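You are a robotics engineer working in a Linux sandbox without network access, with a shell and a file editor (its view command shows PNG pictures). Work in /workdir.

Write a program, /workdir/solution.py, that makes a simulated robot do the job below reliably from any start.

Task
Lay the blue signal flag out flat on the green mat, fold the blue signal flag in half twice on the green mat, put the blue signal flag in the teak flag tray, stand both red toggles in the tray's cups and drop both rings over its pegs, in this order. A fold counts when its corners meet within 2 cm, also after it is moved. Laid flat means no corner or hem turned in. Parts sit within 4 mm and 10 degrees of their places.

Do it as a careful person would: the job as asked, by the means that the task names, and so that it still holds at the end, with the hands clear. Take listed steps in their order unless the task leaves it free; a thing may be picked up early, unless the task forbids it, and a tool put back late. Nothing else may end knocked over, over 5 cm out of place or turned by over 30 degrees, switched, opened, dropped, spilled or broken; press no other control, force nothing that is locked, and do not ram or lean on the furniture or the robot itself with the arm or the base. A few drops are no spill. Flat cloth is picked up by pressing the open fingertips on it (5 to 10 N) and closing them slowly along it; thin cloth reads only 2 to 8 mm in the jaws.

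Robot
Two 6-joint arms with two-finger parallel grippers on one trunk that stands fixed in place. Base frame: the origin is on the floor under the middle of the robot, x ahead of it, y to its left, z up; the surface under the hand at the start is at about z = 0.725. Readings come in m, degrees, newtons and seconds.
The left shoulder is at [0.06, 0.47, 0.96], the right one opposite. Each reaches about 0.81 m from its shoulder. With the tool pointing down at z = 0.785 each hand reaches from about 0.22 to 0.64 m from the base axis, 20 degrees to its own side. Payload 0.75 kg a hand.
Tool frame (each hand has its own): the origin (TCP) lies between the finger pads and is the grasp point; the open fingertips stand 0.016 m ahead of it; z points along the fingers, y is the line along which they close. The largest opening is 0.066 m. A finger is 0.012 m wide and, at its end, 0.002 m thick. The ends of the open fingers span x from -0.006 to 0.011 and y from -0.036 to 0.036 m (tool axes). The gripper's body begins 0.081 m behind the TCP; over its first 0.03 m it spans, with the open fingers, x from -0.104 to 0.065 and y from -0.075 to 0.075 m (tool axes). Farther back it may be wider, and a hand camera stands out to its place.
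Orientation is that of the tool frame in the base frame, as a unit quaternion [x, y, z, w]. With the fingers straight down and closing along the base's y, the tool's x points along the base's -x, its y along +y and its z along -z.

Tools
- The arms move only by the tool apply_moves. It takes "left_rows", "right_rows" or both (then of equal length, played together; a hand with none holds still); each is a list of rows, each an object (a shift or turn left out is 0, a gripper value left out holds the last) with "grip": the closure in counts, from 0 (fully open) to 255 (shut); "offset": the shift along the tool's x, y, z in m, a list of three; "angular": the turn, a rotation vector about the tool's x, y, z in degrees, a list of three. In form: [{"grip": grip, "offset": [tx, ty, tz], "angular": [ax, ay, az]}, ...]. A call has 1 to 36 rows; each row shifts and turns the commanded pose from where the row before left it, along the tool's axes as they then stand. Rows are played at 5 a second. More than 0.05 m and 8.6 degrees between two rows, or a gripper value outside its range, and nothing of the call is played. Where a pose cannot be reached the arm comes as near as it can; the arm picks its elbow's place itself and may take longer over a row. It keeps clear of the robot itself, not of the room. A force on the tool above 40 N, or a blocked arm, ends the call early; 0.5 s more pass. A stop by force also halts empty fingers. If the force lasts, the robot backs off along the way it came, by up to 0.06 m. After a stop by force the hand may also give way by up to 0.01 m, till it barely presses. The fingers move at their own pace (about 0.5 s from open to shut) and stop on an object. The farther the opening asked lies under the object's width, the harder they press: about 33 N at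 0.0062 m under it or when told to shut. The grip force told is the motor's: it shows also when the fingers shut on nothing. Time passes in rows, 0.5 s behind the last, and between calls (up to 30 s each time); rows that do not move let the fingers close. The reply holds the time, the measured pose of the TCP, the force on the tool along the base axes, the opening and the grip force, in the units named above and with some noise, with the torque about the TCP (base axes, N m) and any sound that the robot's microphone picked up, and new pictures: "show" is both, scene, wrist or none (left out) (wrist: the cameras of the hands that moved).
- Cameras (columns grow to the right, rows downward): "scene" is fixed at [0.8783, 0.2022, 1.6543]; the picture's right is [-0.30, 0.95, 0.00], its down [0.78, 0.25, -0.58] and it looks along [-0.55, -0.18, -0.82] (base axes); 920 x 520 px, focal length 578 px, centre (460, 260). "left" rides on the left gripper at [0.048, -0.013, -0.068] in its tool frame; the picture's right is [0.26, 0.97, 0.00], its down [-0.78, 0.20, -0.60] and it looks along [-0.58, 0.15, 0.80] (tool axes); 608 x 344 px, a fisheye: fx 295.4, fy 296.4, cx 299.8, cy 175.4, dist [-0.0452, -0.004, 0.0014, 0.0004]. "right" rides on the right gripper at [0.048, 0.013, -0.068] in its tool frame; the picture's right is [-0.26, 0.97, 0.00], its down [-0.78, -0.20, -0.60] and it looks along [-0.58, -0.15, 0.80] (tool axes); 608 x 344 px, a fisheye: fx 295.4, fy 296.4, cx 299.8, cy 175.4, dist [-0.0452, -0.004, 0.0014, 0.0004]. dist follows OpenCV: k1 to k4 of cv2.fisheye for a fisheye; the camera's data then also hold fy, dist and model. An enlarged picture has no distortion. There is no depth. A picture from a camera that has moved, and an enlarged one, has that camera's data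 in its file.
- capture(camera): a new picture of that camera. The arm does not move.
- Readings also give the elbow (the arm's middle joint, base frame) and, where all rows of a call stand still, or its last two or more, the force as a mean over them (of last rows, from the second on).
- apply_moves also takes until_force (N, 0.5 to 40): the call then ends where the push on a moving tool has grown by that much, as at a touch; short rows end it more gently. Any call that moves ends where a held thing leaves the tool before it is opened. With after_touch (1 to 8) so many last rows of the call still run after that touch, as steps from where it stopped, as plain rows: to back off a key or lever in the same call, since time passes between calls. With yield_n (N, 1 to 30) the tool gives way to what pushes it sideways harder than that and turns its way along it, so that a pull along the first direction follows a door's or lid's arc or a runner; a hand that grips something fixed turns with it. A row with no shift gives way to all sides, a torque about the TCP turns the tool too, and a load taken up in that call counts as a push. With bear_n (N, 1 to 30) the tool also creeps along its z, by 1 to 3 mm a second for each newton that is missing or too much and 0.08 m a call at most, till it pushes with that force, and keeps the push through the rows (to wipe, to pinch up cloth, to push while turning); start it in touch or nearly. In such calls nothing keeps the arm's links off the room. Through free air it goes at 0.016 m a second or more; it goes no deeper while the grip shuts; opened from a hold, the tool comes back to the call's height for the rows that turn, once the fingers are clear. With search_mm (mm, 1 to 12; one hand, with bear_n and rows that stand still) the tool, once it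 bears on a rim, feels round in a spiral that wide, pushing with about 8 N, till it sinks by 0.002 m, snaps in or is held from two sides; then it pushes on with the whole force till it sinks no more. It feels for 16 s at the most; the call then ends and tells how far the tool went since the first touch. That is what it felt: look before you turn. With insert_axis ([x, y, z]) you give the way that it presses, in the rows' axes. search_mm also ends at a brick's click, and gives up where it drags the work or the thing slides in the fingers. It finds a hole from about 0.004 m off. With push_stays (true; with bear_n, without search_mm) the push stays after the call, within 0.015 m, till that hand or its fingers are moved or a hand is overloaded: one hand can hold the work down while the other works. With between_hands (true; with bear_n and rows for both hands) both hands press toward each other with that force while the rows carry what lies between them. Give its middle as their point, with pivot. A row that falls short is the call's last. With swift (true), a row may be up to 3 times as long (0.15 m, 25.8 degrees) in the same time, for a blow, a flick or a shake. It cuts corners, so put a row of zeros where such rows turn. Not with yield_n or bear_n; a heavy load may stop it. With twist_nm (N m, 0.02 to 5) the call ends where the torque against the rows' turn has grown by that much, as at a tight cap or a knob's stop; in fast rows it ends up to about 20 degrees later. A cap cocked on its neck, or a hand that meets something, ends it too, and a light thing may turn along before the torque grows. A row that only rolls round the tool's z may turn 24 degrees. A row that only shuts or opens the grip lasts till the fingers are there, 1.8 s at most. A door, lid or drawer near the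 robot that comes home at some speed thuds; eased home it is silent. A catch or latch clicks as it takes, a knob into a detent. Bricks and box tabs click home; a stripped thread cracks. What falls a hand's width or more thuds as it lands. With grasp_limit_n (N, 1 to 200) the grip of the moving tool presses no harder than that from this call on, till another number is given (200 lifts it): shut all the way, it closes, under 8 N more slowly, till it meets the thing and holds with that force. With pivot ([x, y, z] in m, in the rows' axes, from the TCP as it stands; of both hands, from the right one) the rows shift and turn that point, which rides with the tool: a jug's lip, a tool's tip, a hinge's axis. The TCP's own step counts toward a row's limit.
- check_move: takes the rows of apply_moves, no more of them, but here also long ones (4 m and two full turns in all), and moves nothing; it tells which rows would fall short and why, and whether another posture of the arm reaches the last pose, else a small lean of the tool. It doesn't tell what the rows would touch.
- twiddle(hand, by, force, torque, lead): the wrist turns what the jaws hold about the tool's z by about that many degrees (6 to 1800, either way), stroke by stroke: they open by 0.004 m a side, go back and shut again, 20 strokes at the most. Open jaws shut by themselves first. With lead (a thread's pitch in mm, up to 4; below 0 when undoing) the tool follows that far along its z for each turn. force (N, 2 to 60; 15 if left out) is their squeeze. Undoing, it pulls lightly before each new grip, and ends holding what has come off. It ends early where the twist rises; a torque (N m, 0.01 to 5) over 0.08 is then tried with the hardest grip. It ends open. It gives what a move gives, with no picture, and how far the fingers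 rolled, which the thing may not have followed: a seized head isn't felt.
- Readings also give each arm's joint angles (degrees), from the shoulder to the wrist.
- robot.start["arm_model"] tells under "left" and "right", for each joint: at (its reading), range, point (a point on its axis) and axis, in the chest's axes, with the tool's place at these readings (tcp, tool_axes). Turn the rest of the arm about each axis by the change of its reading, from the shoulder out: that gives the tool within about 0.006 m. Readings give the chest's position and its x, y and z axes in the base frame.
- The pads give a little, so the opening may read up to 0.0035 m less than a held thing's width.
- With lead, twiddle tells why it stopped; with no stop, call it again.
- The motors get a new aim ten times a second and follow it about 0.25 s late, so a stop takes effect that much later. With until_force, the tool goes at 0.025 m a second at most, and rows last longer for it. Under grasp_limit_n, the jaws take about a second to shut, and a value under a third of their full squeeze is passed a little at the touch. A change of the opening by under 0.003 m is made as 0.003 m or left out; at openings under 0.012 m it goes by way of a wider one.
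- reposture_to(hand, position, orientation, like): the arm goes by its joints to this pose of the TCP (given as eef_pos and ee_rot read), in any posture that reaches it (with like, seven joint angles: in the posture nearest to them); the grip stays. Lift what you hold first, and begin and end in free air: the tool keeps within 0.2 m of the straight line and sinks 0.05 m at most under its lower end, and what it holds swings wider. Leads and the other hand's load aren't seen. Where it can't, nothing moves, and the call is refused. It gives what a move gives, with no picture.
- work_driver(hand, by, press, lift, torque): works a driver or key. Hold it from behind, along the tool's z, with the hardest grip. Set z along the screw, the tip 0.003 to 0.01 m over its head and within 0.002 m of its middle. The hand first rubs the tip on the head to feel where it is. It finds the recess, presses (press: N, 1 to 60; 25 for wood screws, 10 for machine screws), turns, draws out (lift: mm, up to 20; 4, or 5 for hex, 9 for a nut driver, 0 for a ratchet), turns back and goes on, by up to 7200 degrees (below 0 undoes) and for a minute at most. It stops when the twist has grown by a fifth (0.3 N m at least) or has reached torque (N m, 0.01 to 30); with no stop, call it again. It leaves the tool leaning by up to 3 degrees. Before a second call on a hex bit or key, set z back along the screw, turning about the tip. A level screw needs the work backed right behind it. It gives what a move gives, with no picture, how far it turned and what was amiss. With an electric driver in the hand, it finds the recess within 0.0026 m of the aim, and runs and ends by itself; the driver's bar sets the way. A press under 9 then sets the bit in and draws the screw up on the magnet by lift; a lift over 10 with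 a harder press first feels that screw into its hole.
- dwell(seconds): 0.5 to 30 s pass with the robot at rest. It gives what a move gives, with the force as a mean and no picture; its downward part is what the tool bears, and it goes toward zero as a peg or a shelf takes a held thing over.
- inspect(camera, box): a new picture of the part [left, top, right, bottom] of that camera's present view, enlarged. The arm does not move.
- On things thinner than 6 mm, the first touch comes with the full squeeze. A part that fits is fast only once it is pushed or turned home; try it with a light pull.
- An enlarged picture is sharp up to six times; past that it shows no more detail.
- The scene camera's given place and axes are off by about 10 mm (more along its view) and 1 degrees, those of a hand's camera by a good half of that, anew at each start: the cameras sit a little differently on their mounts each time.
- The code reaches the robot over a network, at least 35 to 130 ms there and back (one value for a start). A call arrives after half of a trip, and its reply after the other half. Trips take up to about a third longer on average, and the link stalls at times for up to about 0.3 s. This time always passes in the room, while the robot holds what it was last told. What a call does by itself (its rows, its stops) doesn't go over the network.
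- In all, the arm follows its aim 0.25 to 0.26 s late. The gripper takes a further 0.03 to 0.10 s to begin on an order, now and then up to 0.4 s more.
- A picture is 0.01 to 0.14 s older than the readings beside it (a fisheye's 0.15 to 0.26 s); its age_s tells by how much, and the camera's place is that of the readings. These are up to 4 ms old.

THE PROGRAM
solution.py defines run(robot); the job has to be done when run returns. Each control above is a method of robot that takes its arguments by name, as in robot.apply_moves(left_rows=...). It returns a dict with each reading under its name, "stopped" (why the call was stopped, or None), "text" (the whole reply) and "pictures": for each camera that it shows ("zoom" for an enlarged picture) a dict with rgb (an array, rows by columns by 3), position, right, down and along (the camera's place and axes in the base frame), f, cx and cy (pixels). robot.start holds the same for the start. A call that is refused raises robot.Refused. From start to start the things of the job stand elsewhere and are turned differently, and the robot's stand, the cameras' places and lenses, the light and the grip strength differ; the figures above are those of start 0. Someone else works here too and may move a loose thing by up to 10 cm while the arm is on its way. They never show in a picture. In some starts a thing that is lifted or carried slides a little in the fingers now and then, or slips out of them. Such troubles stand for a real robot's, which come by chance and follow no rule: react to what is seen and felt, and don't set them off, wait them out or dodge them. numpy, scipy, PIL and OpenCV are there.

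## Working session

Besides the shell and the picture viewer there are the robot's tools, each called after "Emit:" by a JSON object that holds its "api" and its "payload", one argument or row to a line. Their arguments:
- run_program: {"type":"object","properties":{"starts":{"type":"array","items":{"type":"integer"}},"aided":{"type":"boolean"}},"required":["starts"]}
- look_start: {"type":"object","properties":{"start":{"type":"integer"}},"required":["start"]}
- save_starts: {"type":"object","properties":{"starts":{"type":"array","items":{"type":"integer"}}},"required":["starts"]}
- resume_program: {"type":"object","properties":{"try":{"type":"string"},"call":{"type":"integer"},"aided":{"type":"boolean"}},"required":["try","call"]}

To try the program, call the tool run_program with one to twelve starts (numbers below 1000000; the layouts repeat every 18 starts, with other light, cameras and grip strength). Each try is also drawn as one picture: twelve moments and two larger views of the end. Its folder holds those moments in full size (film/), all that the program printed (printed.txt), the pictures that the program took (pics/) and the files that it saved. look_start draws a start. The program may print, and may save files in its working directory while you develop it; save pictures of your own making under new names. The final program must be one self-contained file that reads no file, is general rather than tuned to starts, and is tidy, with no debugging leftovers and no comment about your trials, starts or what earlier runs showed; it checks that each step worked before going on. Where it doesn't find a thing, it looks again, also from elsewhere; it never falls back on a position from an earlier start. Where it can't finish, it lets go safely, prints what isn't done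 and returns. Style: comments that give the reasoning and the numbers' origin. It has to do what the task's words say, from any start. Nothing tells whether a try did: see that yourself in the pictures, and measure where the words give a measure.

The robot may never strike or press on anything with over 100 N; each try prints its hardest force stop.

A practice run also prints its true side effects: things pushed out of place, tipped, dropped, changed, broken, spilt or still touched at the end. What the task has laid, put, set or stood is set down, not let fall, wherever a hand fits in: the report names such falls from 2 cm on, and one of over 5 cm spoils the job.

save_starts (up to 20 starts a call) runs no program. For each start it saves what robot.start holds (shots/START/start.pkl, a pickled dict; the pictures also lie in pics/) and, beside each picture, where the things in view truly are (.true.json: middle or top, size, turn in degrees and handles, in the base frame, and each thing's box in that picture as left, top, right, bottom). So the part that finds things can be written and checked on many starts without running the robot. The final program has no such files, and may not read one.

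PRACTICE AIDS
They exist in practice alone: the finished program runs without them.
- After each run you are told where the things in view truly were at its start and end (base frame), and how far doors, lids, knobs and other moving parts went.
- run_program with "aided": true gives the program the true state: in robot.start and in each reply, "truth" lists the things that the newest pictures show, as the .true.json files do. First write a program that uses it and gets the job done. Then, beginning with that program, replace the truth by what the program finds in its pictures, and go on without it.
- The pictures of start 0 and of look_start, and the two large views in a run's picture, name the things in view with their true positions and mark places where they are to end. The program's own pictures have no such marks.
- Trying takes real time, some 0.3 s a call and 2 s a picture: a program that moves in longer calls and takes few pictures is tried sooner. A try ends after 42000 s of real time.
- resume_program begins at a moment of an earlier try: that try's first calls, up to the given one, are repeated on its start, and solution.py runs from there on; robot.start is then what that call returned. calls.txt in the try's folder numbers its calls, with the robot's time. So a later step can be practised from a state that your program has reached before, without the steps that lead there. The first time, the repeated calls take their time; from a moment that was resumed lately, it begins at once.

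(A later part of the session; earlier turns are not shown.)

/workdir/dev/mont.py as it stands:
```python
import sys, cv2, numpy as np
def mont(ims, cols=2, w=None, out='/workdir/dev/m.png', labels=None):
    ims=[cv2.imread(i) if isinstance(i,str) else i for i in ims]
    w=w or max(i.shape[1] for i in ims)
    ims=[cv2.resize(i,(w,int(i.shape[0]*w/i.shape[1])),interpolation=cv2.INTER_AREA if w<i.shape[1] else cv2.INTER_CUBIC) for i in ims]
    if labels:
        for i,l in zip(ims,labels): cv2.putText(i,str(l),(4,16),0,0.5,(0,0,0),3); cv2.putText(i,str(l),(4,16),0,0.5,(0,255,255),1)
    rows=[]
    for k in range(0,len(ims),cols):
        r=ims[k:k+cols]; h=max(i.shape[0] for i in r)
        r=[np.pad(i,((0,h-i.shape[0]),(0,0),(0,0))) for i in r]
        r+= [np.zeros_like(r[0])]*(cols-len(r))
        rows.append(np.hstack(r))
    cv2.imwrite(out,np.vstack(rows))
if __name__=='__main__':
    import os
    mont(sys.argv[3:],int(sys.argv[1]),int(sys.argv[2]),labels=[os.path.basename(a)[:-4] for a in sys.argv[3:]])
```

View /workdir/dev/m.png

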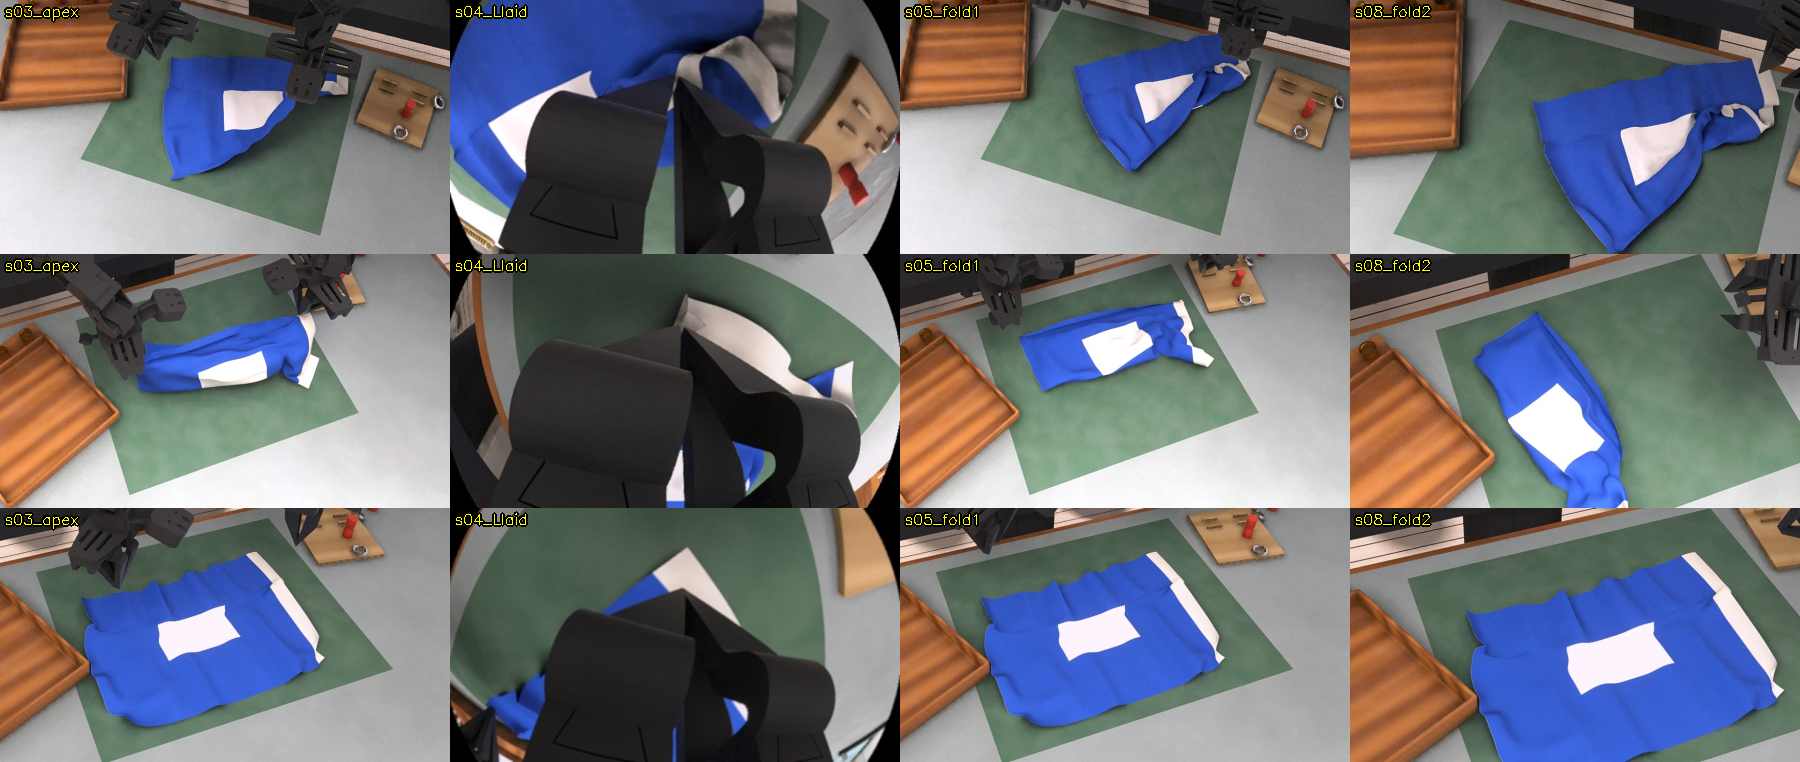

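```bash
cd /workdir; for s in 0 18 36 54 72 90 108 126 144 162 180 198; do echo "== $s $(grep mode runs/013_start$s/log.txt)"; grep -E "PINCH 1|PINCH 2 0" runs/013_start$s/log.txt | awk '{printf "%s %s w%s %s%s%s | ",$2,$4,$6,$8,$9,$10}'; echo; grep -E "GAPS (FOLD1|FOLD2|TRAY)" runs/013_start$s/log.txt | sed -e 's/\[\[.*\]\]//' | cut -c8-150;  done
```

```text
== 0 mode B 1 1 cw 0.122 0 fr
1 l w0.0015 [120.106.] | 1 r w0.0017 [121.108.] | 2 r w0.003 [155.146.] | 2 l w0.0 [155.146.] | 
 FOLD1 t 37.3  open 0.43 top 0.745 | 03 [-13.  -7.  13.] 12 [-12.   2.   1.] 01 [ -20. -379.   -3.] max 380.0
 FOLD2 t 106.7  open 0.28 top 0.765 | 03 [ -72. -132.    8.] 12 [-116. -137.  -10.] 01 [ -1. -52.   9.] max 222.0
 TRAY t 139.2  open 0.28 top 0.765 | 03 [ -72. -132.    8.] 12 [-116. -137.  -10.] 01 [ -1. -52.   9.] max 222.0
== 18 mode B 2 2 cw 0.108 1 nr
1 l w0.0015 [119.109.] | 1 r w0.0017 [121.105.] | 2 r w0.002 [140.145.] | 2 l w0.0036 [139.146.] | 
 FOLD1 t 41.1  open 0.44 top 0.744 | 03 [-7. -1.  8.] 12 [  9. -14.   0.] 01 [ -23. -363.   -2.] max 377.0
 FOLD2 t 81.5  open 0.19 top 0.755 | 03 [-2. 11. 12.] 12 [ -7. -29. -10.] 01 [-2. 15.  6.] max 31.0
 TRAY t 117.4  open 0.17 top 0.759 | 03 [-2. 14.  6.] 12 [  4. -25. -14.] 01 [-3. 22. 11.] max 29.0
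== 36 mode B 3 2 cw 0.122 1 fr
1 l w0.0017 [118.99.] | 1 r w0.0049 [123.112.] | 2 r w0.002 [142.131.] | 2 l w0.0064 [137.136.] | 
 FOLD1 t 40.9  open 0.48 top 0.749 | 03 [-16. -12.   8.] 12 [-12.   5.   1.] 01 [  -4. -380.   -2.] max 380.0
 FOLD2 t 80.2  open 0.21 top 0.76 | 03 [-2. 30.  9.] 12 [-13.  -5.  -5.] 01 [-2.  0. -1.] max 40.0
 TRAY t 112.0  open 0.21 top 0.76 | 03 [-2. 30.  9.] 12 [-13.  -5.  -5.] 01 [-2.  0. -1.] max 40.0
== 54 mode B 2 1 cw 0.108 0 nr
1 l w0.0019 [121.108.] | 1 r w0.0019 [114.117.] | 2 r w0.0019 [140.158.] | 2 l w0.0041 [149.148.] | 
 FOLD1 t 35.0  open 0.42 top 0.738 | 03 [ 3. -2.  9.] 12 [6. 3. 0.] 01 [   0. -379.   -2.] max 379.0
 FOLD2 t 69.7  open 0.21 top 0.759 | 03 [-2.  0.  7.] 12 [-68. -24.  -6.] 01 [10. 54.  2.] max 72.0
 TRAY t 99.5  open 0.2 top 0.769 | 03 [-3.  3.  5.] 12 [-10.  -6.  -6.] 01 [-3. 56.  2.] max 56.0
== 72 mode A 1 2 cw 0.112 0 fr
1 l w0.0015 [120.110.] | 1 r w0.0015 [120.101.] | 2 r w0.0015 [148.151.] | 2 l w0.0015 [146.153.] | 
 FOLD1 t 34.6  open 0.43 top 0.749 | 03 [-3. -8. 11.] 12 [-6.  1.  1.] 01 [  -1. -379.   -3.] max 379.0
 FOLD2 t 64.7  open 0.23 top 0.756 | 03 [-36. -71.   7.] 12 [-12. -93.  -1.] 01 [-31.  29.  -2.] max 101.0
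 TRAY t 99.8  open 0.23 top 0.755 | 03 [-40. -70.   2.] 12 [-11. -93.  -1.] 01 [-32.  29.  -3.] max 99.0
== 90 mode A 2 1 cw 0.112 1 nr
1 l w0.0067 [123.115.] | 1 r w0.0016 [121.107.] | 2 r w0.0016 [159.154.] | 2 l w0.0 [155.158.] | 
 FOLD1 t 40.3  open 0.44 top 0.748 | 03 [-12.  -8.  12.] 12 [-16.   1.   0.] 01 [ -11. -380.   -2.] max 380.0
 FOLD2 t 116.2  open 0.24 top 0.768 | 03 [ -80. -216.   20.] 12 [-34. -81.  -1.] 01 [ -70. -129.    5.] max 234.0
 TRAY t 146.6  open 0.24 top 0.768 | 03 [ -80. -216.   20.] 12 [-34. -81.  -1.] 01 [ -70. -129.    5.] max 234.0
== 108 mode B 1 2 ccw 0.108 0 nr
1 l w0.0015 [121.108.] | 1 r w0.0018 [114.104.] | 2 l w0.002 [131.138.] | 2 r w0.0066 [129.140.] | 
 FOLD1 t 36.6  open 0.43 top 0.745 | 03 [-12.  -5.  10.] 12 [  9. -27.   6.] 01 [ -10. -348.   -3.] max 375.0
 FOLD2 t 75.3  open 0.2 top 0.746 | 03 [-20. -27.   0.] 12 [16. 12.  0.] 01 [  3. -24.   0.] max 42.0
 TRAY t 107.8  open 0.18 top 0.768 | 03 [  2. -11.   0.] 12 [ 2. -4.  1.] 01 [ 31. -10.   0.] max 36.0
== 126 mode B 2 1 ccw 0.122 1 nr
1 l w0.0016 [113.103.] | 1 r w0.0016 [109.105.] | 2 l w0.0016 [135.126.] | 2 r w0.0 [123.138.] | 
 FOLD1 t 36.3  open 0.44 top 0.738 | 03 [-7.  0. 11.] 12 [-1.  7.  1.] 01 [  -5. -380.   -2.] max 380.0
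 FOLD2 t 113.8  open 0.23 top 0.777 | 03 [-22. -21.  11.] 12 [-87. 119.  12.] 01 [49.  0. -6.] max 148.0
 TRAY t 145.7  open 0.23 top 0.777 | 03 [-22. -21.  11.] 12 [-87. 119.  12.] 01 [49.  0. -6.] max 148.0
== 144 mode B 3 1 ccw 0.108 1 nr
1 l w0.0047 [104.95.] | 1 r w0.0022 [111.102.] | 2 l w0.0022 [129.127.] | 2 r w0.0 [133.123.] | 
 FOLD1 t 38.2  open 0.41 top 0.741 | 03 [-11.   9.   9.] 12 [-6. 13.  1.] 01 [   1. -378.   -1.] max 387.0
 FOLD2 t 113.5  open 0.18 top 0.768 | 03 [-2.  4.  0.] 12 [-16.  -1.   0.] 01 [ 1. 19.  0.] max 23.0
 TRAY t 149.1  open 0.17 top 0.772 | 03 [-5.  3.  0.] 12 [-14.  -3.   0.] 01 [-6. 21.  0.] max 27.0
== 162 mode B 2 2 ccw 0.122 0 nr
1 l w0.0037 [122.110.] | 1 r w0.0031 [123.106.] | 2 l w0.0022 [151.145.] | 2 r w0.002 [150.147.] | 
 FOLD1 t 42.9  open 0.49 top 0.747 | 03 [-22.  -5.   8.] 12 [-17.   3.   1.] 01 [  -8. -380.   -3.] max 380.0
 FOLD2 t 76.0  open 0.21 top 0.751 | 03 [-40. -33.   0.] 12 [ -3. -21.   0.] 01 [3. 5. 0.] max 57.0
 TRAY t 111.5  open 0.19 top 0.768 | 03 [ -3. -32.   0.] 12 [  2. -17.   2.] 01 [-1.  0.  1.] max 32.0
== 180 mode A 3 1 ccw 0.112 0 nr
1 l w0.0019 [121.106.] | 1 r w0.0016 [110.114.] | 2 l w0.0019 [126.128.] | 2 r w0.0 [122.131.] | 
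 FOLD1 t 38.5  open 0.43 top 0.74 | 03 [-12.   1.  13.] 12 [2. 6. 0.] 01 [ -10. -379.   -2.] max 380.0
 FOLD2 t 111.2  open 0.26 top 0.784 | 03 [ 27. -42.   9.] 12 [-58. 129.   0.] 01 [ 30. -44.  -3.] max 141.0
 TRAY t 141.1  open 0.26 top 0.781 | 03 [ 36. -35.   9.] 12 [-88. 118.   0.] 01 [ 43. -40.  -3.] max 147.0
== 198 mode A 2 2 ccw 0.112 1 nr
1 l w0.0016 [123.108.] | 1 r w0.0016 [113.107.] | 2 l w0.0016 [130.136.] | 2 r w0.0 [140.125.] | 
 FOLD1 t 38.2  open 0.44 top 0.744 | 03 [-11.  -6.  12.] 12 [-11.   3.   1.] 01 [  10. -379.   -3.] max 379.0
 FOLD2 t 126.9  open 0.2 top 0.793 | 03 [ 57. -23.   0.] 12 [-6. 85.  0.] 01 [ 52. -68.   0.] max 86.0
 TRAY t 160.9  open 0.2 top 0.793 | 03 [ 56. -23.   0.] 12 [-5. 84.  0.] 01 [ 51. -67.   0.] max 84.0
```

```bash
cd /workdir; for s in 18 72 90 126 144; do echo "== $s"; sed -n '/GAPS FOLD1/,/PINCH 2 0/p' runs/013_start$s/log.txt | grep -E "GAPS|bear|stroke|VFIT" | cut -c1-200; done
```

```text
== 18
   GAPS FOLD1 t 41.1 [[0.452, 0.193, 0.727], [0.429, -0.17, 0.725], [0.438, -0.184, 0.725], [0.445, 0.192, 0.735]] open 0.44 top 0.744 | 03 [-7. -1.  8.] 12 [  9. -14.   0.] 01 [ -23. -363.   -2.] max
bear     r t54.3 tip [0.4314 0.0132 0.7261] err [ 3.7  2.2 -0.2] F [ 5.5 10.3 16.4] w 0.0657 0.0 
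bear     l t54.3 tip [0.3385 0.0154 0.7312] err [0.8 0.7 0.9] F [ 1.1  4.8 18.5] w 0.0657 0.1 
   VFIT ['r 0.26', 'l 0.29']
   stroke [0.066] ['r 0.01 z0.9 F8 w65.9', 'l 0.17 z6.3 F18 w65.2'] 
   stroke [0.06] ['r 0.22 z1.0 F6 w60.2', 'l 0.24 z6.1 F14 w58.1'] 
   stroke [0.053] ['r 0.08 z0.9 F5 w53.3', 'l 0.24 z5.9 F18 w52.9'] 
   stroke [0.043] ['r 0.20 z1.0 F7 w42.3', 'l 0.24 z6.1 F16 w43.5'] 
   stroke [0.03, 0.016, 0, 0] ['r 0.07 z1.3 F5 w2.0', 'l 0.63 z6.0 F17 w3.6'] 
   GAPS shut t 69.9 [[0.457, 0.15, 0.727], [0.433, -0.136, 0.725], [0.451, -0.138, 0.726], [0.447, 0.146, 0.735]] open 0.35 top 0.749 | 03 [-10.  -4.   8.] 12 [18. -2.  1.] 01 [ -24. -286.   -2.] max 
== 72
   GAPS FOLD1 t 34.6 [[0.425, 0.186, 0.728], [0.424, -0.193, 0.725], [0.418, -0.192, 0.726], [0.422, 0.178, 0.739]] open 0.43 top 0.749 | 03 [-3. -8. 11.] 12 [-6.  1.  1.] 01 [  -1. -379.   -3.] max 3
bear     r t46.5 tip [ 0.4097 -0.0049  0.7257] err [ 0.8 -0.7  0.4] F [ 4.3  7.9 14.9] w 0.0657 0.2 
bear     l t46.5 tip [ 0.3156 -0.0081  0.7294] err [ 0.7 -4.6  0.2] F [ 1.3 -0.2 12.9] w 0.0654 0.0 
   stroke [0.066] ['r -0.02 z0.8 F11 w65.7', 'l -0.61 z4.4 F12 w65.4'] 
   stroke [0.06] ['r -0.02 z0.8 F12 w60.0', 'l -0.55 z4.2 F14 w60.0'] 
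   stroke [0.053] ['r -0.03 z0.7 F13 w52.8', 'l -0.54 z4.3 F14 w45.2'] 
   stroke [0.043] ['r -0.03 z0.7 F13 w43.3', 'l -0.67 z4.3 F14 w42.9'] 
   stroke [0.03, 0.016, 0, 0] ['r 0.09 z0.7 F14 w1.5', 'l -0.51 z4.7 F14 w1.5'] 
   GAPS shut t 53.2 [[0.448, 0.144, 0.728], [0.41, -0.157, 0.725], [0.406, -0.155, 0.726], [0.44, 0.141, 0.741]] open 0.34 top 0.755 | 03 [-8. -3. 13.] 12 [-4.  2.  1.] 01 [ -38. -301.   -3.] max 303.
== 90
   GAPS FOLD1 t 40.3 [[0.435, 0.197, 0.727], [0.424, -0.183, 0.725], [0.408, -0.182, 0.725], [0.423, 0.189, 0.739]] open 0.44 top 0.748 | 03 [-12.  -8.  12.] 12 [-16.   1.   0.] 01 [ -11. -380.   -2.]
bear     r t53.0 tip [0.4117 0.0102 0.7258] err [2.4 2.7 0.5] F [ 0.   2.2 14.6] w 0.0656 0.1 
bear     l t53.0 tip [0.315  0.0134 0.7281] err [-0.3  2.7 -1.1] F [ 3.4 -8.7 14.2] w 0.0659 1.2 
   VFIT ['r 0.12', 'l 0.33']
   stroke [0.066] ['r 1.01 z1.7 F11 w65.6', 'l 0.16 z2.7 F15 w65.9'] 
   stroke [0.06] ['r 0.89 z1.7 F10 w59.5', 'l 0.10 z2.9 F13 w61.1'] 
   stroke [0.053] ['r 0.77 z1.8 F9 w52.2', 'l 0.16 z2.9 F14 w55.0'] 
   stroke [0.043] ['r 0.85 z1.5 F10 w42.2', 'l 0.13 z2.9 F15 w44.8'] 
   stroke [0.03, 0.016, 0, 0] ['r 1.04 z1.6 F6 w1.6', 'l 0.29 z3.0 F12 w0.0'] 
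   GAPS shut t 63.2 [[0.478, 0.166, 0.727], [0.457, -0.148, 0.725], [0.443, -0.149, 0.726], [0.463, 0.161, 0.739]] open 0.39 top 0.748 | 03 [-15.  -5.  12.] 12 [-14.  -1.   1.] 01 [ -21. -314.   -2.] 
== 126
   GAPS FOLD1 t 36.3 [[0.45, 0.193, 0.727], [0.445, -0.187, 0.725], [0.444, -0.18, 0.726], [0.443, 0.193, 0.738]] open 0.44 top 0.738 | 03 [-7.  0. 11.] 12 [-1.  7.  1.] 01 [  -5. -380.   -2.] max 380
bear     l t49.6 tip [0.4371 0.0018 0.7273] err [ 5.3 -5.1  1. ] F [ 2.4 -3.4 10.8] w 0.0656 0.2 
bear     r t49.6 tip [0.3292 0.0134 0.73  ] err [1.5 5.9 0.4] F [ 1.9  2.2 13.1] w 0.0656 0.1 
   VFIT ['l 0.12', 'r 0.11']
   stroke [0.066] ['l 0.19 z2.3 F13 w65.6', 'r 0.03 z4.5 F10 w65.6'] 
   stroke [0.06] ['l 0.33 z2.2 F11 w58.0', 'r -0.12 z4.4 F11 w60.8'] 
   stroke [0.053] ['l 0.33 z2.2 F10 w53.2', 'r -0.09 z4.2 F14 w54.4'] 
   stroke [0.043] ['l 0.32 z2.0 F12 w43.6', 'r -0.03 z4.0 F13 w45.2'] 
   stroke [0.03, 0.016, 0, 0] ['l 0.36 z1.9 F12 w1.6', 'r 0.02 z4.2 F14 w0.0'] 
   GAPS shut t 59.5 [[0.495, 0.13, 0.727], [0.501, -0.133, 0.725], [0.498, -0.13, 0.726], [0.489, 0.13, 0.738]] open 0.37 top 0.751 | 03 [-6.  0. 11.] 12 [-3.  3.  1.] 01 [   6. -263.   -2.] max 264.0
== 144
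   GAPS FOLD1 t 38.2 [[0.443, 0.184, 0.726], [0.444, -0.194, 0.725], [0.438, -0.181, 0.726], [0.432, 0.193, 0.735]] open 0.41 top 0.741 | 03 [-11.   9.   9.] 12 [-6. 13.  1.] 01 [   1. -378.   -1.] ma
bear     l t51.1 tip [0.4272 0.0011 0.7262] err [ 0.5 -0.4 -0.2] F [ 4.6 -7.1 16.8] w 0.0655 0.0 
bear     r t51.1 tip [0.3362 0.0016 0.7297] err [-0.5  0.9 -0.6] F [ 1.4  3.  18.2] w 0.0655 0.1 
   VFIT ['l -0.20', 'r 0.05']
   stroke [0.066] ['l -0.11 z1.1 F16 w65.9', 'r -0.14 z4.1 F8 w65.5'] 
   stroke [0.06] ['l -0.28 z1.3 F15 w60.1', 'r -0.13 z4.2 F14 w60.8'] 
   stroke [0.053] ['l -0.13 z1.2 F17 w52.9', 'r 0.01 z4.1 F16 w54.7'] 
   stroke [0.043] ['l -0.12 z1.2 F16 w43.6', 'r -0.13 z4.1 F14 w45.4'] 
   stroke [0.03, 0.016, 0, 0] ['l -0.30 z1.2 F14 w2.2', 'r -0.06 z4.0 F15 w0.0'] 
   GAPS shut t 61.4 [[0.484, 0.124, 0.727], [0.502, -0.13, 0.725], [0.494, -0.124, 0.726], [0.477, 0.134, 0.736]] open 0.34 top 0.76 | 03 [-7. 10.  9.] 12 [-8.  6.  1.] 01 [  18. -254.   -2.] max 265.
```

```bash
cd /workdir; ls runs/012_start0 runs/011_start0 runs/010_start0 runs/005_start0 runs/005_start0/pics | tr '\n' ' '; python3 dev/mont.py 2 900 runs/013_start72/s0[23]*.jpg runs/013_start162/s0[34]*.jpg
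```

```text
runs/005_start0: cal.pkl calls.txt film film.png log.txt pics printed.txt s01_press.jpg s02_L.jpg s03_R.jpg s04_shut.jpg s05_L.jpg s06_R.jpg s07_lift.jpg s08_L.jpg s09_pull.jpg solution.py  runs/005_start0/pics: 000_left.json 000_left.png 000_right.json 000_right.png 000_scene.json 000_scene.png 001_left.json 001_left.png 001_right.json 001_right.png 002_left.json 002_left.png 002_right.json 002_right.png 003_left.json 003_left.png 003_right.json 003_right.png 005_left.json 005_left.png 005_right.json 005_right.png 006_left.json 006_left.png 006_right.json 006_right.png 008_left.json 008_left.png 008_right.json 008_right.png 009_left.json 009_left.png 009_right.json 009_right.png 026_zoom.json 026_zoom.png 027_left.json 027_left.png 028_right.json 028_right.png 031_zoom.json 031_zoom.png 032_left.json 032_left.png 033_right.json 033_right.png 038_zoom.json 038_zoom.png 039_left.json 039_left.png 048_zoom.json 048_zoom.png  runs/010_start0: cal.pkl calls.txt film film.png log.txt pics printed.txt s01_flat.jpg s02_L1A.jpg s03_L1C.jpg s04_L1B.jpg s05_fold1.jpg s06_L2Ct.jpg s07_L2Dt.jpg s08_L2Bt.jpg s09_fold2.jpg s10_fold2r.jpg solution.py views.pkl  runs/011_start0: calls.txt film film.png log.txt pics printed.txt s01_ridger.jpg s02_flat.jpg s03_fold1.jpg s04_fold2r.jpg solution.py views.pkl  runs/012_start0: calls.txt film film.png log.txt pics printed.txt s01_shutl.jpg s02_shutr.jpg s03_shutl.jpg s04_shutr.jpg s05_end.jpg solution.py views.pkl 
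```

View /workdir/dev/m.png

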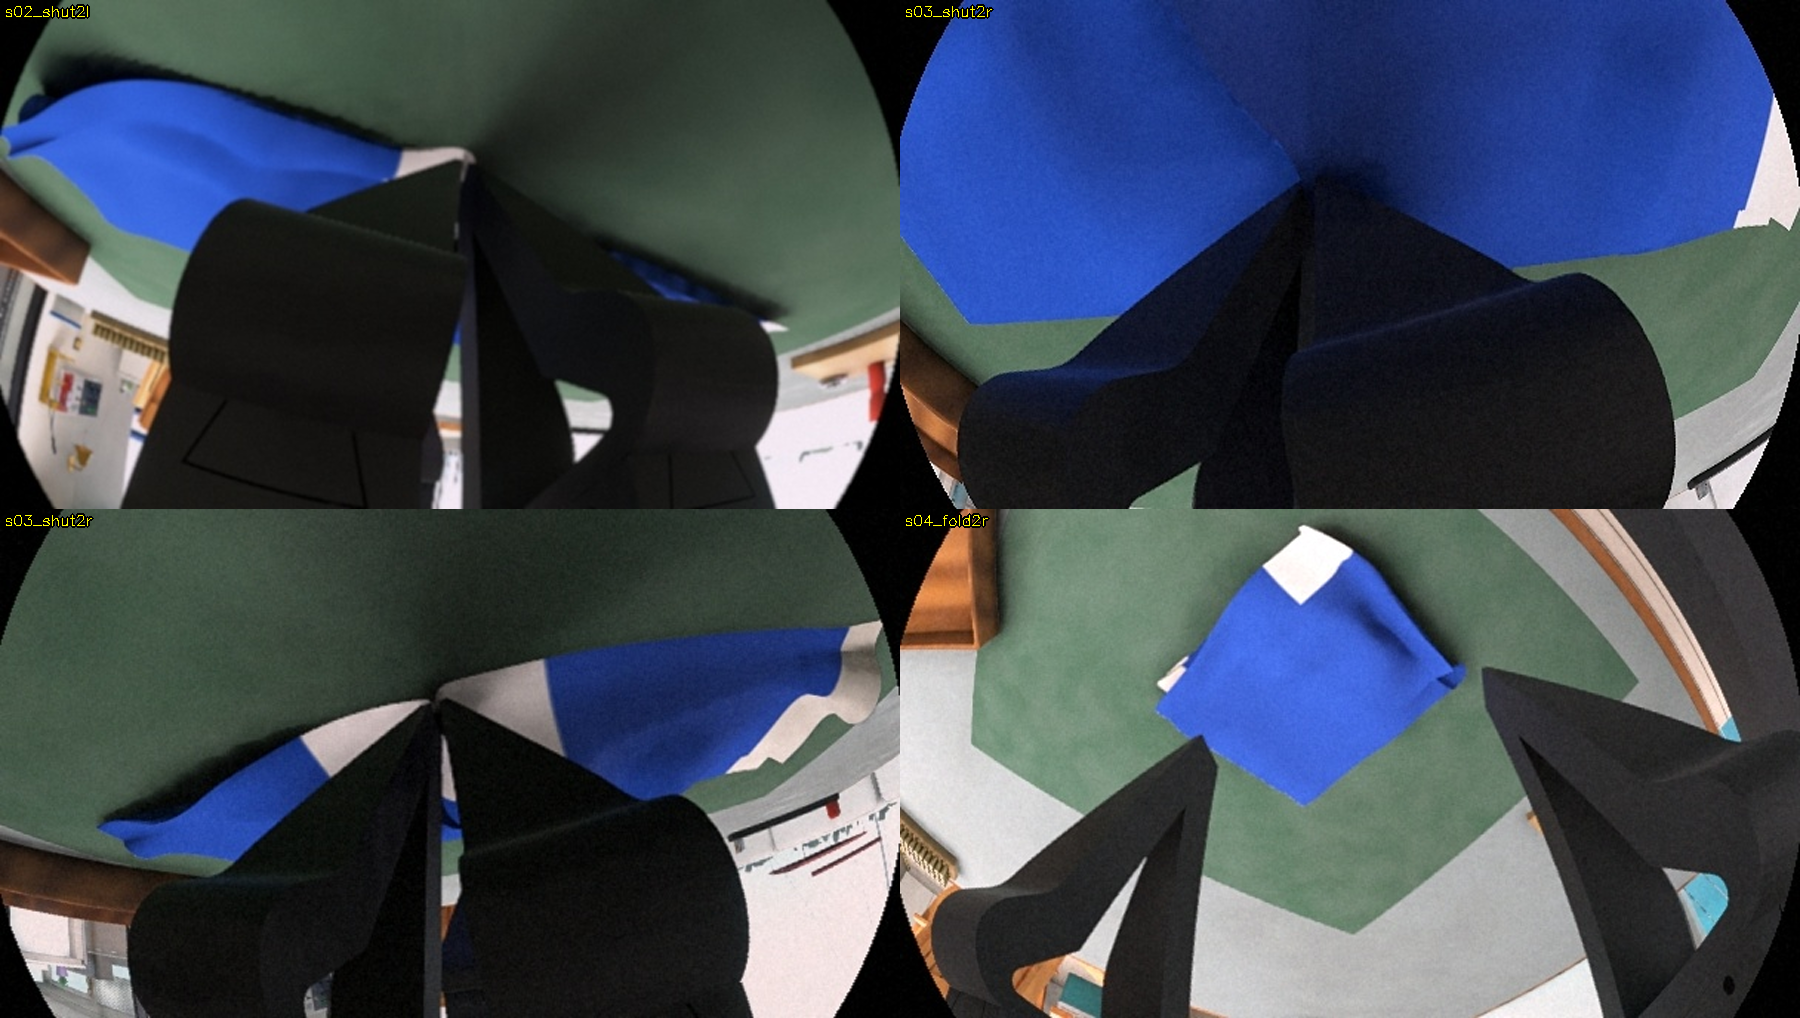

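```bash
cd /workdir; for s in 0 18 36 54 72 108 144 162; do echo "== $s $(grep mode runs/013_start$s/log.txt) $(grep 'PINCH 2 0' runs/013_start$s/log.txt | awk '{printf "%s w%s ",$4,$6}')"; sed -n '/GAPS FOLD1/,$p' runs/013_start$s/log.txt | grep -E "REL" | cut -c1-170;  done; for r in 010 011; do for s in 0 18 36 54 72 90 108 126 144 162 180 198; do echo "$r $s $(sed -n '/GAPS FOLD1/,$p' runs/${r}_start$s/log.txt | grep -E "^shut" | head -2| awk '{printf "%s w%s ",$2,$(NF-1)}') $(sed -n '/GAPS FOLD1/,$p' runs/${r}_start$s/log.txt | grep -E "REL hang" | head -1 | cut -c19-150)"; done; done
```

```text
== 0 mode B 1 1 cw 0.122 0 fr r w0.003 l w0.0 
   REL hang       x0.542 h170,174 back [10. 11. 23. 73.] across [  -4.  -59. -130.  -80.] z [ 0.  0. 51. 49.] 
   REL L2         x0.312 h15,14 back [212. 202.  65. 122.] across [  -4.  -57. -174. -124.] z [ 5. 12.  2.  8.] 
== 18 mode B 2 2 cw 0.108 1 nr r w0.002 l w0.0036 
   REL hang       x0.542 h171,173 back [ -2.   3. -15.  46.] across [-81. -69. -90. -73.] z [33. 32. 31. 45.] 
   REL L2         x0.314 h14,16 back [138. 139. 128. 139.] across [-71. -57. -84. -60.] z [ 6. 12.  1. 19.] 
== 36 mode B 3 2 cw 0.122 1 fr r w0.002 l w0.0064 
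   REL hang       x0.541 h171,174 back [  3.   5. -27.  26.] across [-105. -109. -100.  -80.] z [37. 35. 41. 36.] 
   REL L2         x0.312 h14,16 back [139. 137. 123. 140.] across [ -98.  -98. -100.  -68.] z [ 7.  5.  0. 15.] 
== 54 mode B 2 1 cw 0.108 0 nr r w0.0019 l w0.0041 
   REL hang       x0.541 h171,174 back [ 27.  17. -26.  51.] across [-93. -55. -60. -95.] z [43. 19. 21. 61.] 
   REL L2         x0.312 h17,17 back [127. 146.  74. 125.] across [-95. -42. -55. -94.] z [ 4.  5.  0. 11.] 
== 72 mode A 1 2 cw 0.112 0 fr r w0.0015 l w0.0015 
   REL hang       x0.544 h178,188 back [-19. -20. -30.  21.] across [-16.  -6. -73. -84.] z [ 0.  0. 39. 44.] 
   REL L2         x0.312 h15,14 back [198. 171. 144. 152.] across [ -6.  26. -64. -72.] z [ 3.  3.  1. 13.] 
== 108 mode B 1 2 ccw 0.108 0 nr l w0.002 r w0.0066 
   REL hang       x0.541 h174,172 back [ 21.  16.  28. -22.] across [93. 65. 90. 80.] z [41. 37. 34. 43.] 
   REL L2         x0.315 h11,14 back [133. 140. 151. 118.] across [83. 61. 78. 54.] z [2. 0. 0. 0.] 
== 144 mode B 3 1 ccw 0.108 1 nr l w0.0022 r w0.0 
   REL hang       x0.543 h173,173 back [ -7.   1.  30. -21.] across [125. 136. 140. 126.] z [52. 56. 77. 56.] 
   REL L2         x0.309 h15,15 back [113. 110.  98. 109.] across [132. 151. 145. 135.] z [0. 0. 0. 0.] 
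== 162 mode B 2 2 ccw 0.122 0 nr l w0.0022 r w0.002 
   REL hang       x0.542 h174,172 back [ -2.  -2.  25. -25.] across [75. 80. 64. 39.] z [21. 29. 29. 23.] 
   REL L2         x0.313 h14,17 back [146. 147. 149. 113.] across [76. 81. 60. 35.] z [0. 0. 0. 0.] 
010 0 l w0.0017 r w0.0  x0.537 h174,182 back [  1.  18.  64. -63.] across [127.  86. 123.  93.] z [54. 48. 48. 65.] 
010 18 l w0.0017 r w0.002  x0.540 h182,182 back [ -4.  18.  12. -32.] across [33. 13. 69. 70.] z [ 0.  3. 35. 27.] 
010 36 l w0.0 r w0.0023  x0.534 h209,196 back [-14.  15.  61.  34.] across [-152.  -35.  -39.   40.] z [ 43. 132.  96.  45.] 
010 54 l w0.0019 r w0.0022  x0.541 h182,178 back [-26.  -7.  10. -16.] across [-11. -23.  77.  47.] z [ 0. 12. 39. 38.] 
010 72 l w0.0023 r w0.0023  x0.540 h183,182 back [-18.  -6.  24. -34.] across [55. 20. 75. 46.] z [47. 49. 28. 52.] 
010 90 l w0.0022 r w0.0019  x0.539 h178,181 back [-24.  -8.  16. -43.] across [ 54.  93. 108.  57.] z [21. 60. 54. 34.] 
010 108 l w0.0024 r w0.0  x0.528 h136,205 back [ 22. -56.  66.  46.] across [ 74.  24. -31.  86.] z [34. 29. 26. 46.] 
010 126 l w0.0 r w0.0  x0.540 h181,178 back [-118. -173. -168. -123.] across [ 193. -180. -178.  191.] z [13.  4.  4. 11.] 
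010 144 l w0.0 r w0.0  x0.535 h173,178 back [-108. -182. -166. -117.] across [ 194. -157. -164.  203.] z [ 5.  0.  8. 16.] 
010 162 l w0.002 r w0.002  x0.540 h181,181 back [ 12.   0. -30.  26.] across [-63. -36. -80. -50.] z [47. 47. 40. 48.] 
010 180 l w0.0024 r w0.0  x0.517 h146,198 back [  -7. -105.   89.   20.] across [84. 44. 38. 94.] z [26. 77. 22. 67.] 
010 198 l w0.0018 r w0.0019  x0.541 h182,184 back [ -2.   3. -30.  35.] across [-60. -74. -93. -67.] z [34. 46. 37. 46.] 
011 0 l w0.0019 r w0.0019  x0.544 h173,174 back [ 16. -31. -43.  30.] across [-90. -75. -84. -84.] z [37. 21. 31. 40.] 
011 18 l w0.0 r w0.0  x0.432 h172,178 back [  10. -116.  144.   -6.] across [260. -53. -59. 269.] z [ 0.  4.  0. 13.] 
011 36 l w0.0 r w0.0  x0.542 h179,178 back [-101. -240.   11. -105.] across [220.   5. -43. 241.] z [3. 3. 0. 2.] 
011 54 l w0.0019 r w0.0019  x0.497 h181,175 back [ 10.  -2. -18.  25.] across [-56. -57. -68. -68.] z [19. 27. 22. 39.] 
011 72 l wmeasured r wmeasured  x0.434 h169,168 back [ 9.  8. -8. 57.] across [-101. -106. -123. -102.] z [20. 28. 35. 42.] 
011 90 l w0.0 r w0.0022  x0.512 h182,171 back [20. 30. -5. 67.] across [ -77.  -94. -128.  -85.] z [23. 30. 41. 48.] 
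011 108 l w0.0 r w0.0018  x0.433 h169,167 back [ 30.  31. -11.  21.] across [-103.  -51. -131. -116.] z [ 0.  0. 46. 28.] 
011 126 l w0.0064 r w0.0  x0.434 h169,170 back [-12.  29.  29. -44.] across [ 67. -47. 155.  53.] z [54. 84. 34. 69.] 
011 144 l w0.0025 r w0.0  x0.393 h64,63 back [-103.  101.   99. -101.] across [114. 107. 111. 109.] z [ 2.  0.  0. 11.] 
011 162 l w0.0 r w0.0018  x0.495 h180,174 back [-19. -11.  27. 102.] across [ -8.  10. -96. -90.] z [ 3.  0. 39. 76.] 
011 180 l w0.0022 r w0.0057  x0.404 h175,179 back [  6.   7. -13.  25.] across [-40. -28. -90. -76.] z [ 8.  4. 38. 32.] 
011 198 l w0.0016 r w0.0019  x0.542 h174,170 back [-25.  27.   2. -27.] across [-29.  21. 113.  73.] z [ 0.  0. 39. 29.] 
```

```bash
cd /workdir; sed -n '71,$p' dev/x4.py | cut -c1-220; for s in 0 18 36 54 72 90 108 126 144 162 180 198; do echo "$s $(grep -h -E 'GAPS (FOLD1|fold2top|FOLD2)' runs/007_start$s/log.txt | cut -c9-110 | tr -s ' ' | tr '\n' '|') $(grep '^shut' runs/007_start$s/log.txt | tail -1 | awk '{print $(NF-1)}')"; done; python3 dev/mont.py 6 300 runs/007_start{0,18,36,54,72,90,108,126,144,162,180,198}/s0{4,5}*.jpg
```

```text
    press(rig,G,JAW,F,z=0.005,hover=0.045); shut(rig,[R],V%2); gaps(rig,'shut2')
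    lay(rig,G,-u,0.19-JAW/2,h,extra,35,0.08+extra-0.03,0.016,'fold2')
    rig.move({R:frame(attitude(45,0),[0.33,my-0.13,0.9])},0.22); keep(rig.look(R),'Rtop')
0 FOLD1 03 [ 2. -4. 6.] 12 [20. 1. 0.] 01 [ -5. -372. -6.] 32 [ 13. -367. -12.]|fold2top 03 [ 43. -16. 22.] 12 [91. 17. 37.] 01 [ -7. -90. 0.] 32 [ 41. -57. 15.]|FOLD2 03 [ 60. -27. -5.] 12 [100. 19. 0.] 01 [-10. -83. 7.] 32 [ 30. -37. 12.]| 0.0017
18 FOLD1 03 [41. 12. 7.] 12 [ 9. 11. -3.] 01 [ 2. -353. 3.] 32 [ -30. -354. -7.]|fold2top 03 [25. 37. -1.] 12 [ 16. -11. 9.] 01 [ -8. -17. 1.] 32 [-17. -65. 11.]|FOLD2 03 [16. 13. 12.] 12 [ 8. -110. 1.] 01 [-7. -8. -2.] 32 [ -15. -131. -13.]| 0.0022
36 FOLD1 03 [ 55. -23. 22.] 12 [ 79. -40. 9.] 01 [ -26. -309. 0.] 32 [ -2. -326. -13.]|fold2top 03 [13. 47. 13.] 12 [ 68. -14. -57.] 01 [-38. -1. 35.] 32 [ 17. -62. -35.]|FOLD2 03 [31. 0. 18.] 12 [ 72. -11. -20.] 01 [-37. -51. 12.] 32 [ 4. -62. -26.]| 0.002
54 FOLD1 03 [ 5. -6. 22.] 12 [11. 1. 0.] 01 [ 5. -374. -15.] 32 [ 11. -367. -37.]|fold2top 03 [ 2. 24. 5.] 12 [ 39. -32. 35.] 01 [ 0. -25. 4.] 32 [ 37. -81. 34.]|FOLD2 03 [ 6. 75. 12.] 12 [ 28. -39. 0.] 01 [-24. -22. 0.] 32 [ -2. -136. -12.]| 0.0026
72 FOLD1 03 [ 12. -39. 4.] 12 [258. 1. -12.] 01 [-146. -257. 9.] 32 [ 100. -217. -7.]|fold2top 03 [ 13. -38. 4.] 12 [258. 1. -12.] 01 [-145. -257. 9.] 32 [ 100. -218. -7.]|FOLD2 03 [ 13. -38. 4.] 12 [258. 1. -12.] 01 [-145. -257. 9.] 32 [ 100. -218. -7.]| 0.0
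90 FOLD1 03 [ 8. -7. 8.] 12 [ 20. -39. 0.] 01 [ -21. -265. -2.] 32 [ -9. -297. -10.]|fold2top 03 [ 0. 16. -3.] 12 [ 44. -44. -4.] 01 [-21. -27. 20.] 32 [ 23. -87. 19.]|FOLD2 03 [-1. 15. 8.] 12 [ 43. -83. -3.] 01 [-37. -14. 1.] 32 [ 7. -112. -10.]| 0.0026
108 FOLD1 03 [11. -6. 12.] 12 [ 7. -4. -2.] 01 [ 1. -368. -3.] 32 [ -3. -366. -17.]|fold2top 03 [110. -21. 58.] 12 [111. 30. 39.] 01 [ 6. -93. -1.] 32 [ 7. -42. -20.]|FOLD2 03 [132. -31. 10.] 12 [99. 24. 0.] 01 [ 26. -110. -1.] 32 [ -7. -55. -11.]| 0.0018
126 FOLD1 03 [51. -3. 8.] 12 [ 1. -4. 1.] 01 [ 31. -364. 0.] 32 [ -19. -365. -7.]|fold2top 03 [17. -2. 5.] 12 [ 27. -14. 12.] 01 [ 9. -68. 19.] 32 [ 19. -80. 26.]|FOLD2 03 [27. -5. 2.] 12 [ 38. -22. -1.] 01 [ 29. -63. 9.] 32 [ 40. -80. 6.]| 0.002
144 FOLD1 03 [ 81. -11. 10.] 12 [33. -9. 0.] 01 [ 32. -338. 0.] 32 [ -16. -336. -10.]|fold2top 03 [29. 24. 12.] 12 [ 32. -11. 10.] 01 [ 17. -21. 11.] 32 [ 20. -56. 9.]|FOLD2 03 [ 28. 27. -19.] 12 [ 45. -87. 5.] 01 [ 28. -1. -23.] 32 [ 45. -115. 1.]| 0.0022
162 FOLD1 03 [ 1. -15. 16.] 12 [-5. -4. -1.] 01 [ -7. -374. -2.] 32 [ -13. -363. -19.]|fold2top 03 [ 9. 18. 16.] 12 [ 5. -31. 6.] 01 [-14. -8. 2.] 32 [-18. -57. -8.]|FOLD2 03 [ 1. 16. 21.] 12 [ 4. -83. -4.] 01 [-20. 12. -2.] 32 [-17. -87. -27.]| 0.0024
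180 FOLD1 03 [ 10. -23. 24.] 12 [ 2. 10. 2.] 01 [ -31. -367. -2.] 32 [ -39. -334. -24.]|fold2top 03 [14. 27. 17.] 12 [ 46. -43. 38.] 01 [-19. 0. -5.] 32 [ 13. -70. 16.]|FOLD2 03 [ 3. 3. 16.] 12 [ 37. -98. 0.] 01 [-22. 1. -9.] 32 [ 12. -100. -25.]| 0.0019
198 FOLD1 03 [-2. 5. 26.] 12 [19. 8. 0.] 01 [ -44. -346. 5.] 32 [ -23. -343. -21.]|fold2top 03 [17. -1. 0.] 12 [39. 4. 19.] 01 [ 38. -55. 10.] 32 [ 60. -50. 29.]|FOLD2 03 [19. -5. 15.] 12 [ 22. -97. -5.] 01 [ 28. -44. -2.] 32 [ 31. -136. -22.]| 0.002
```

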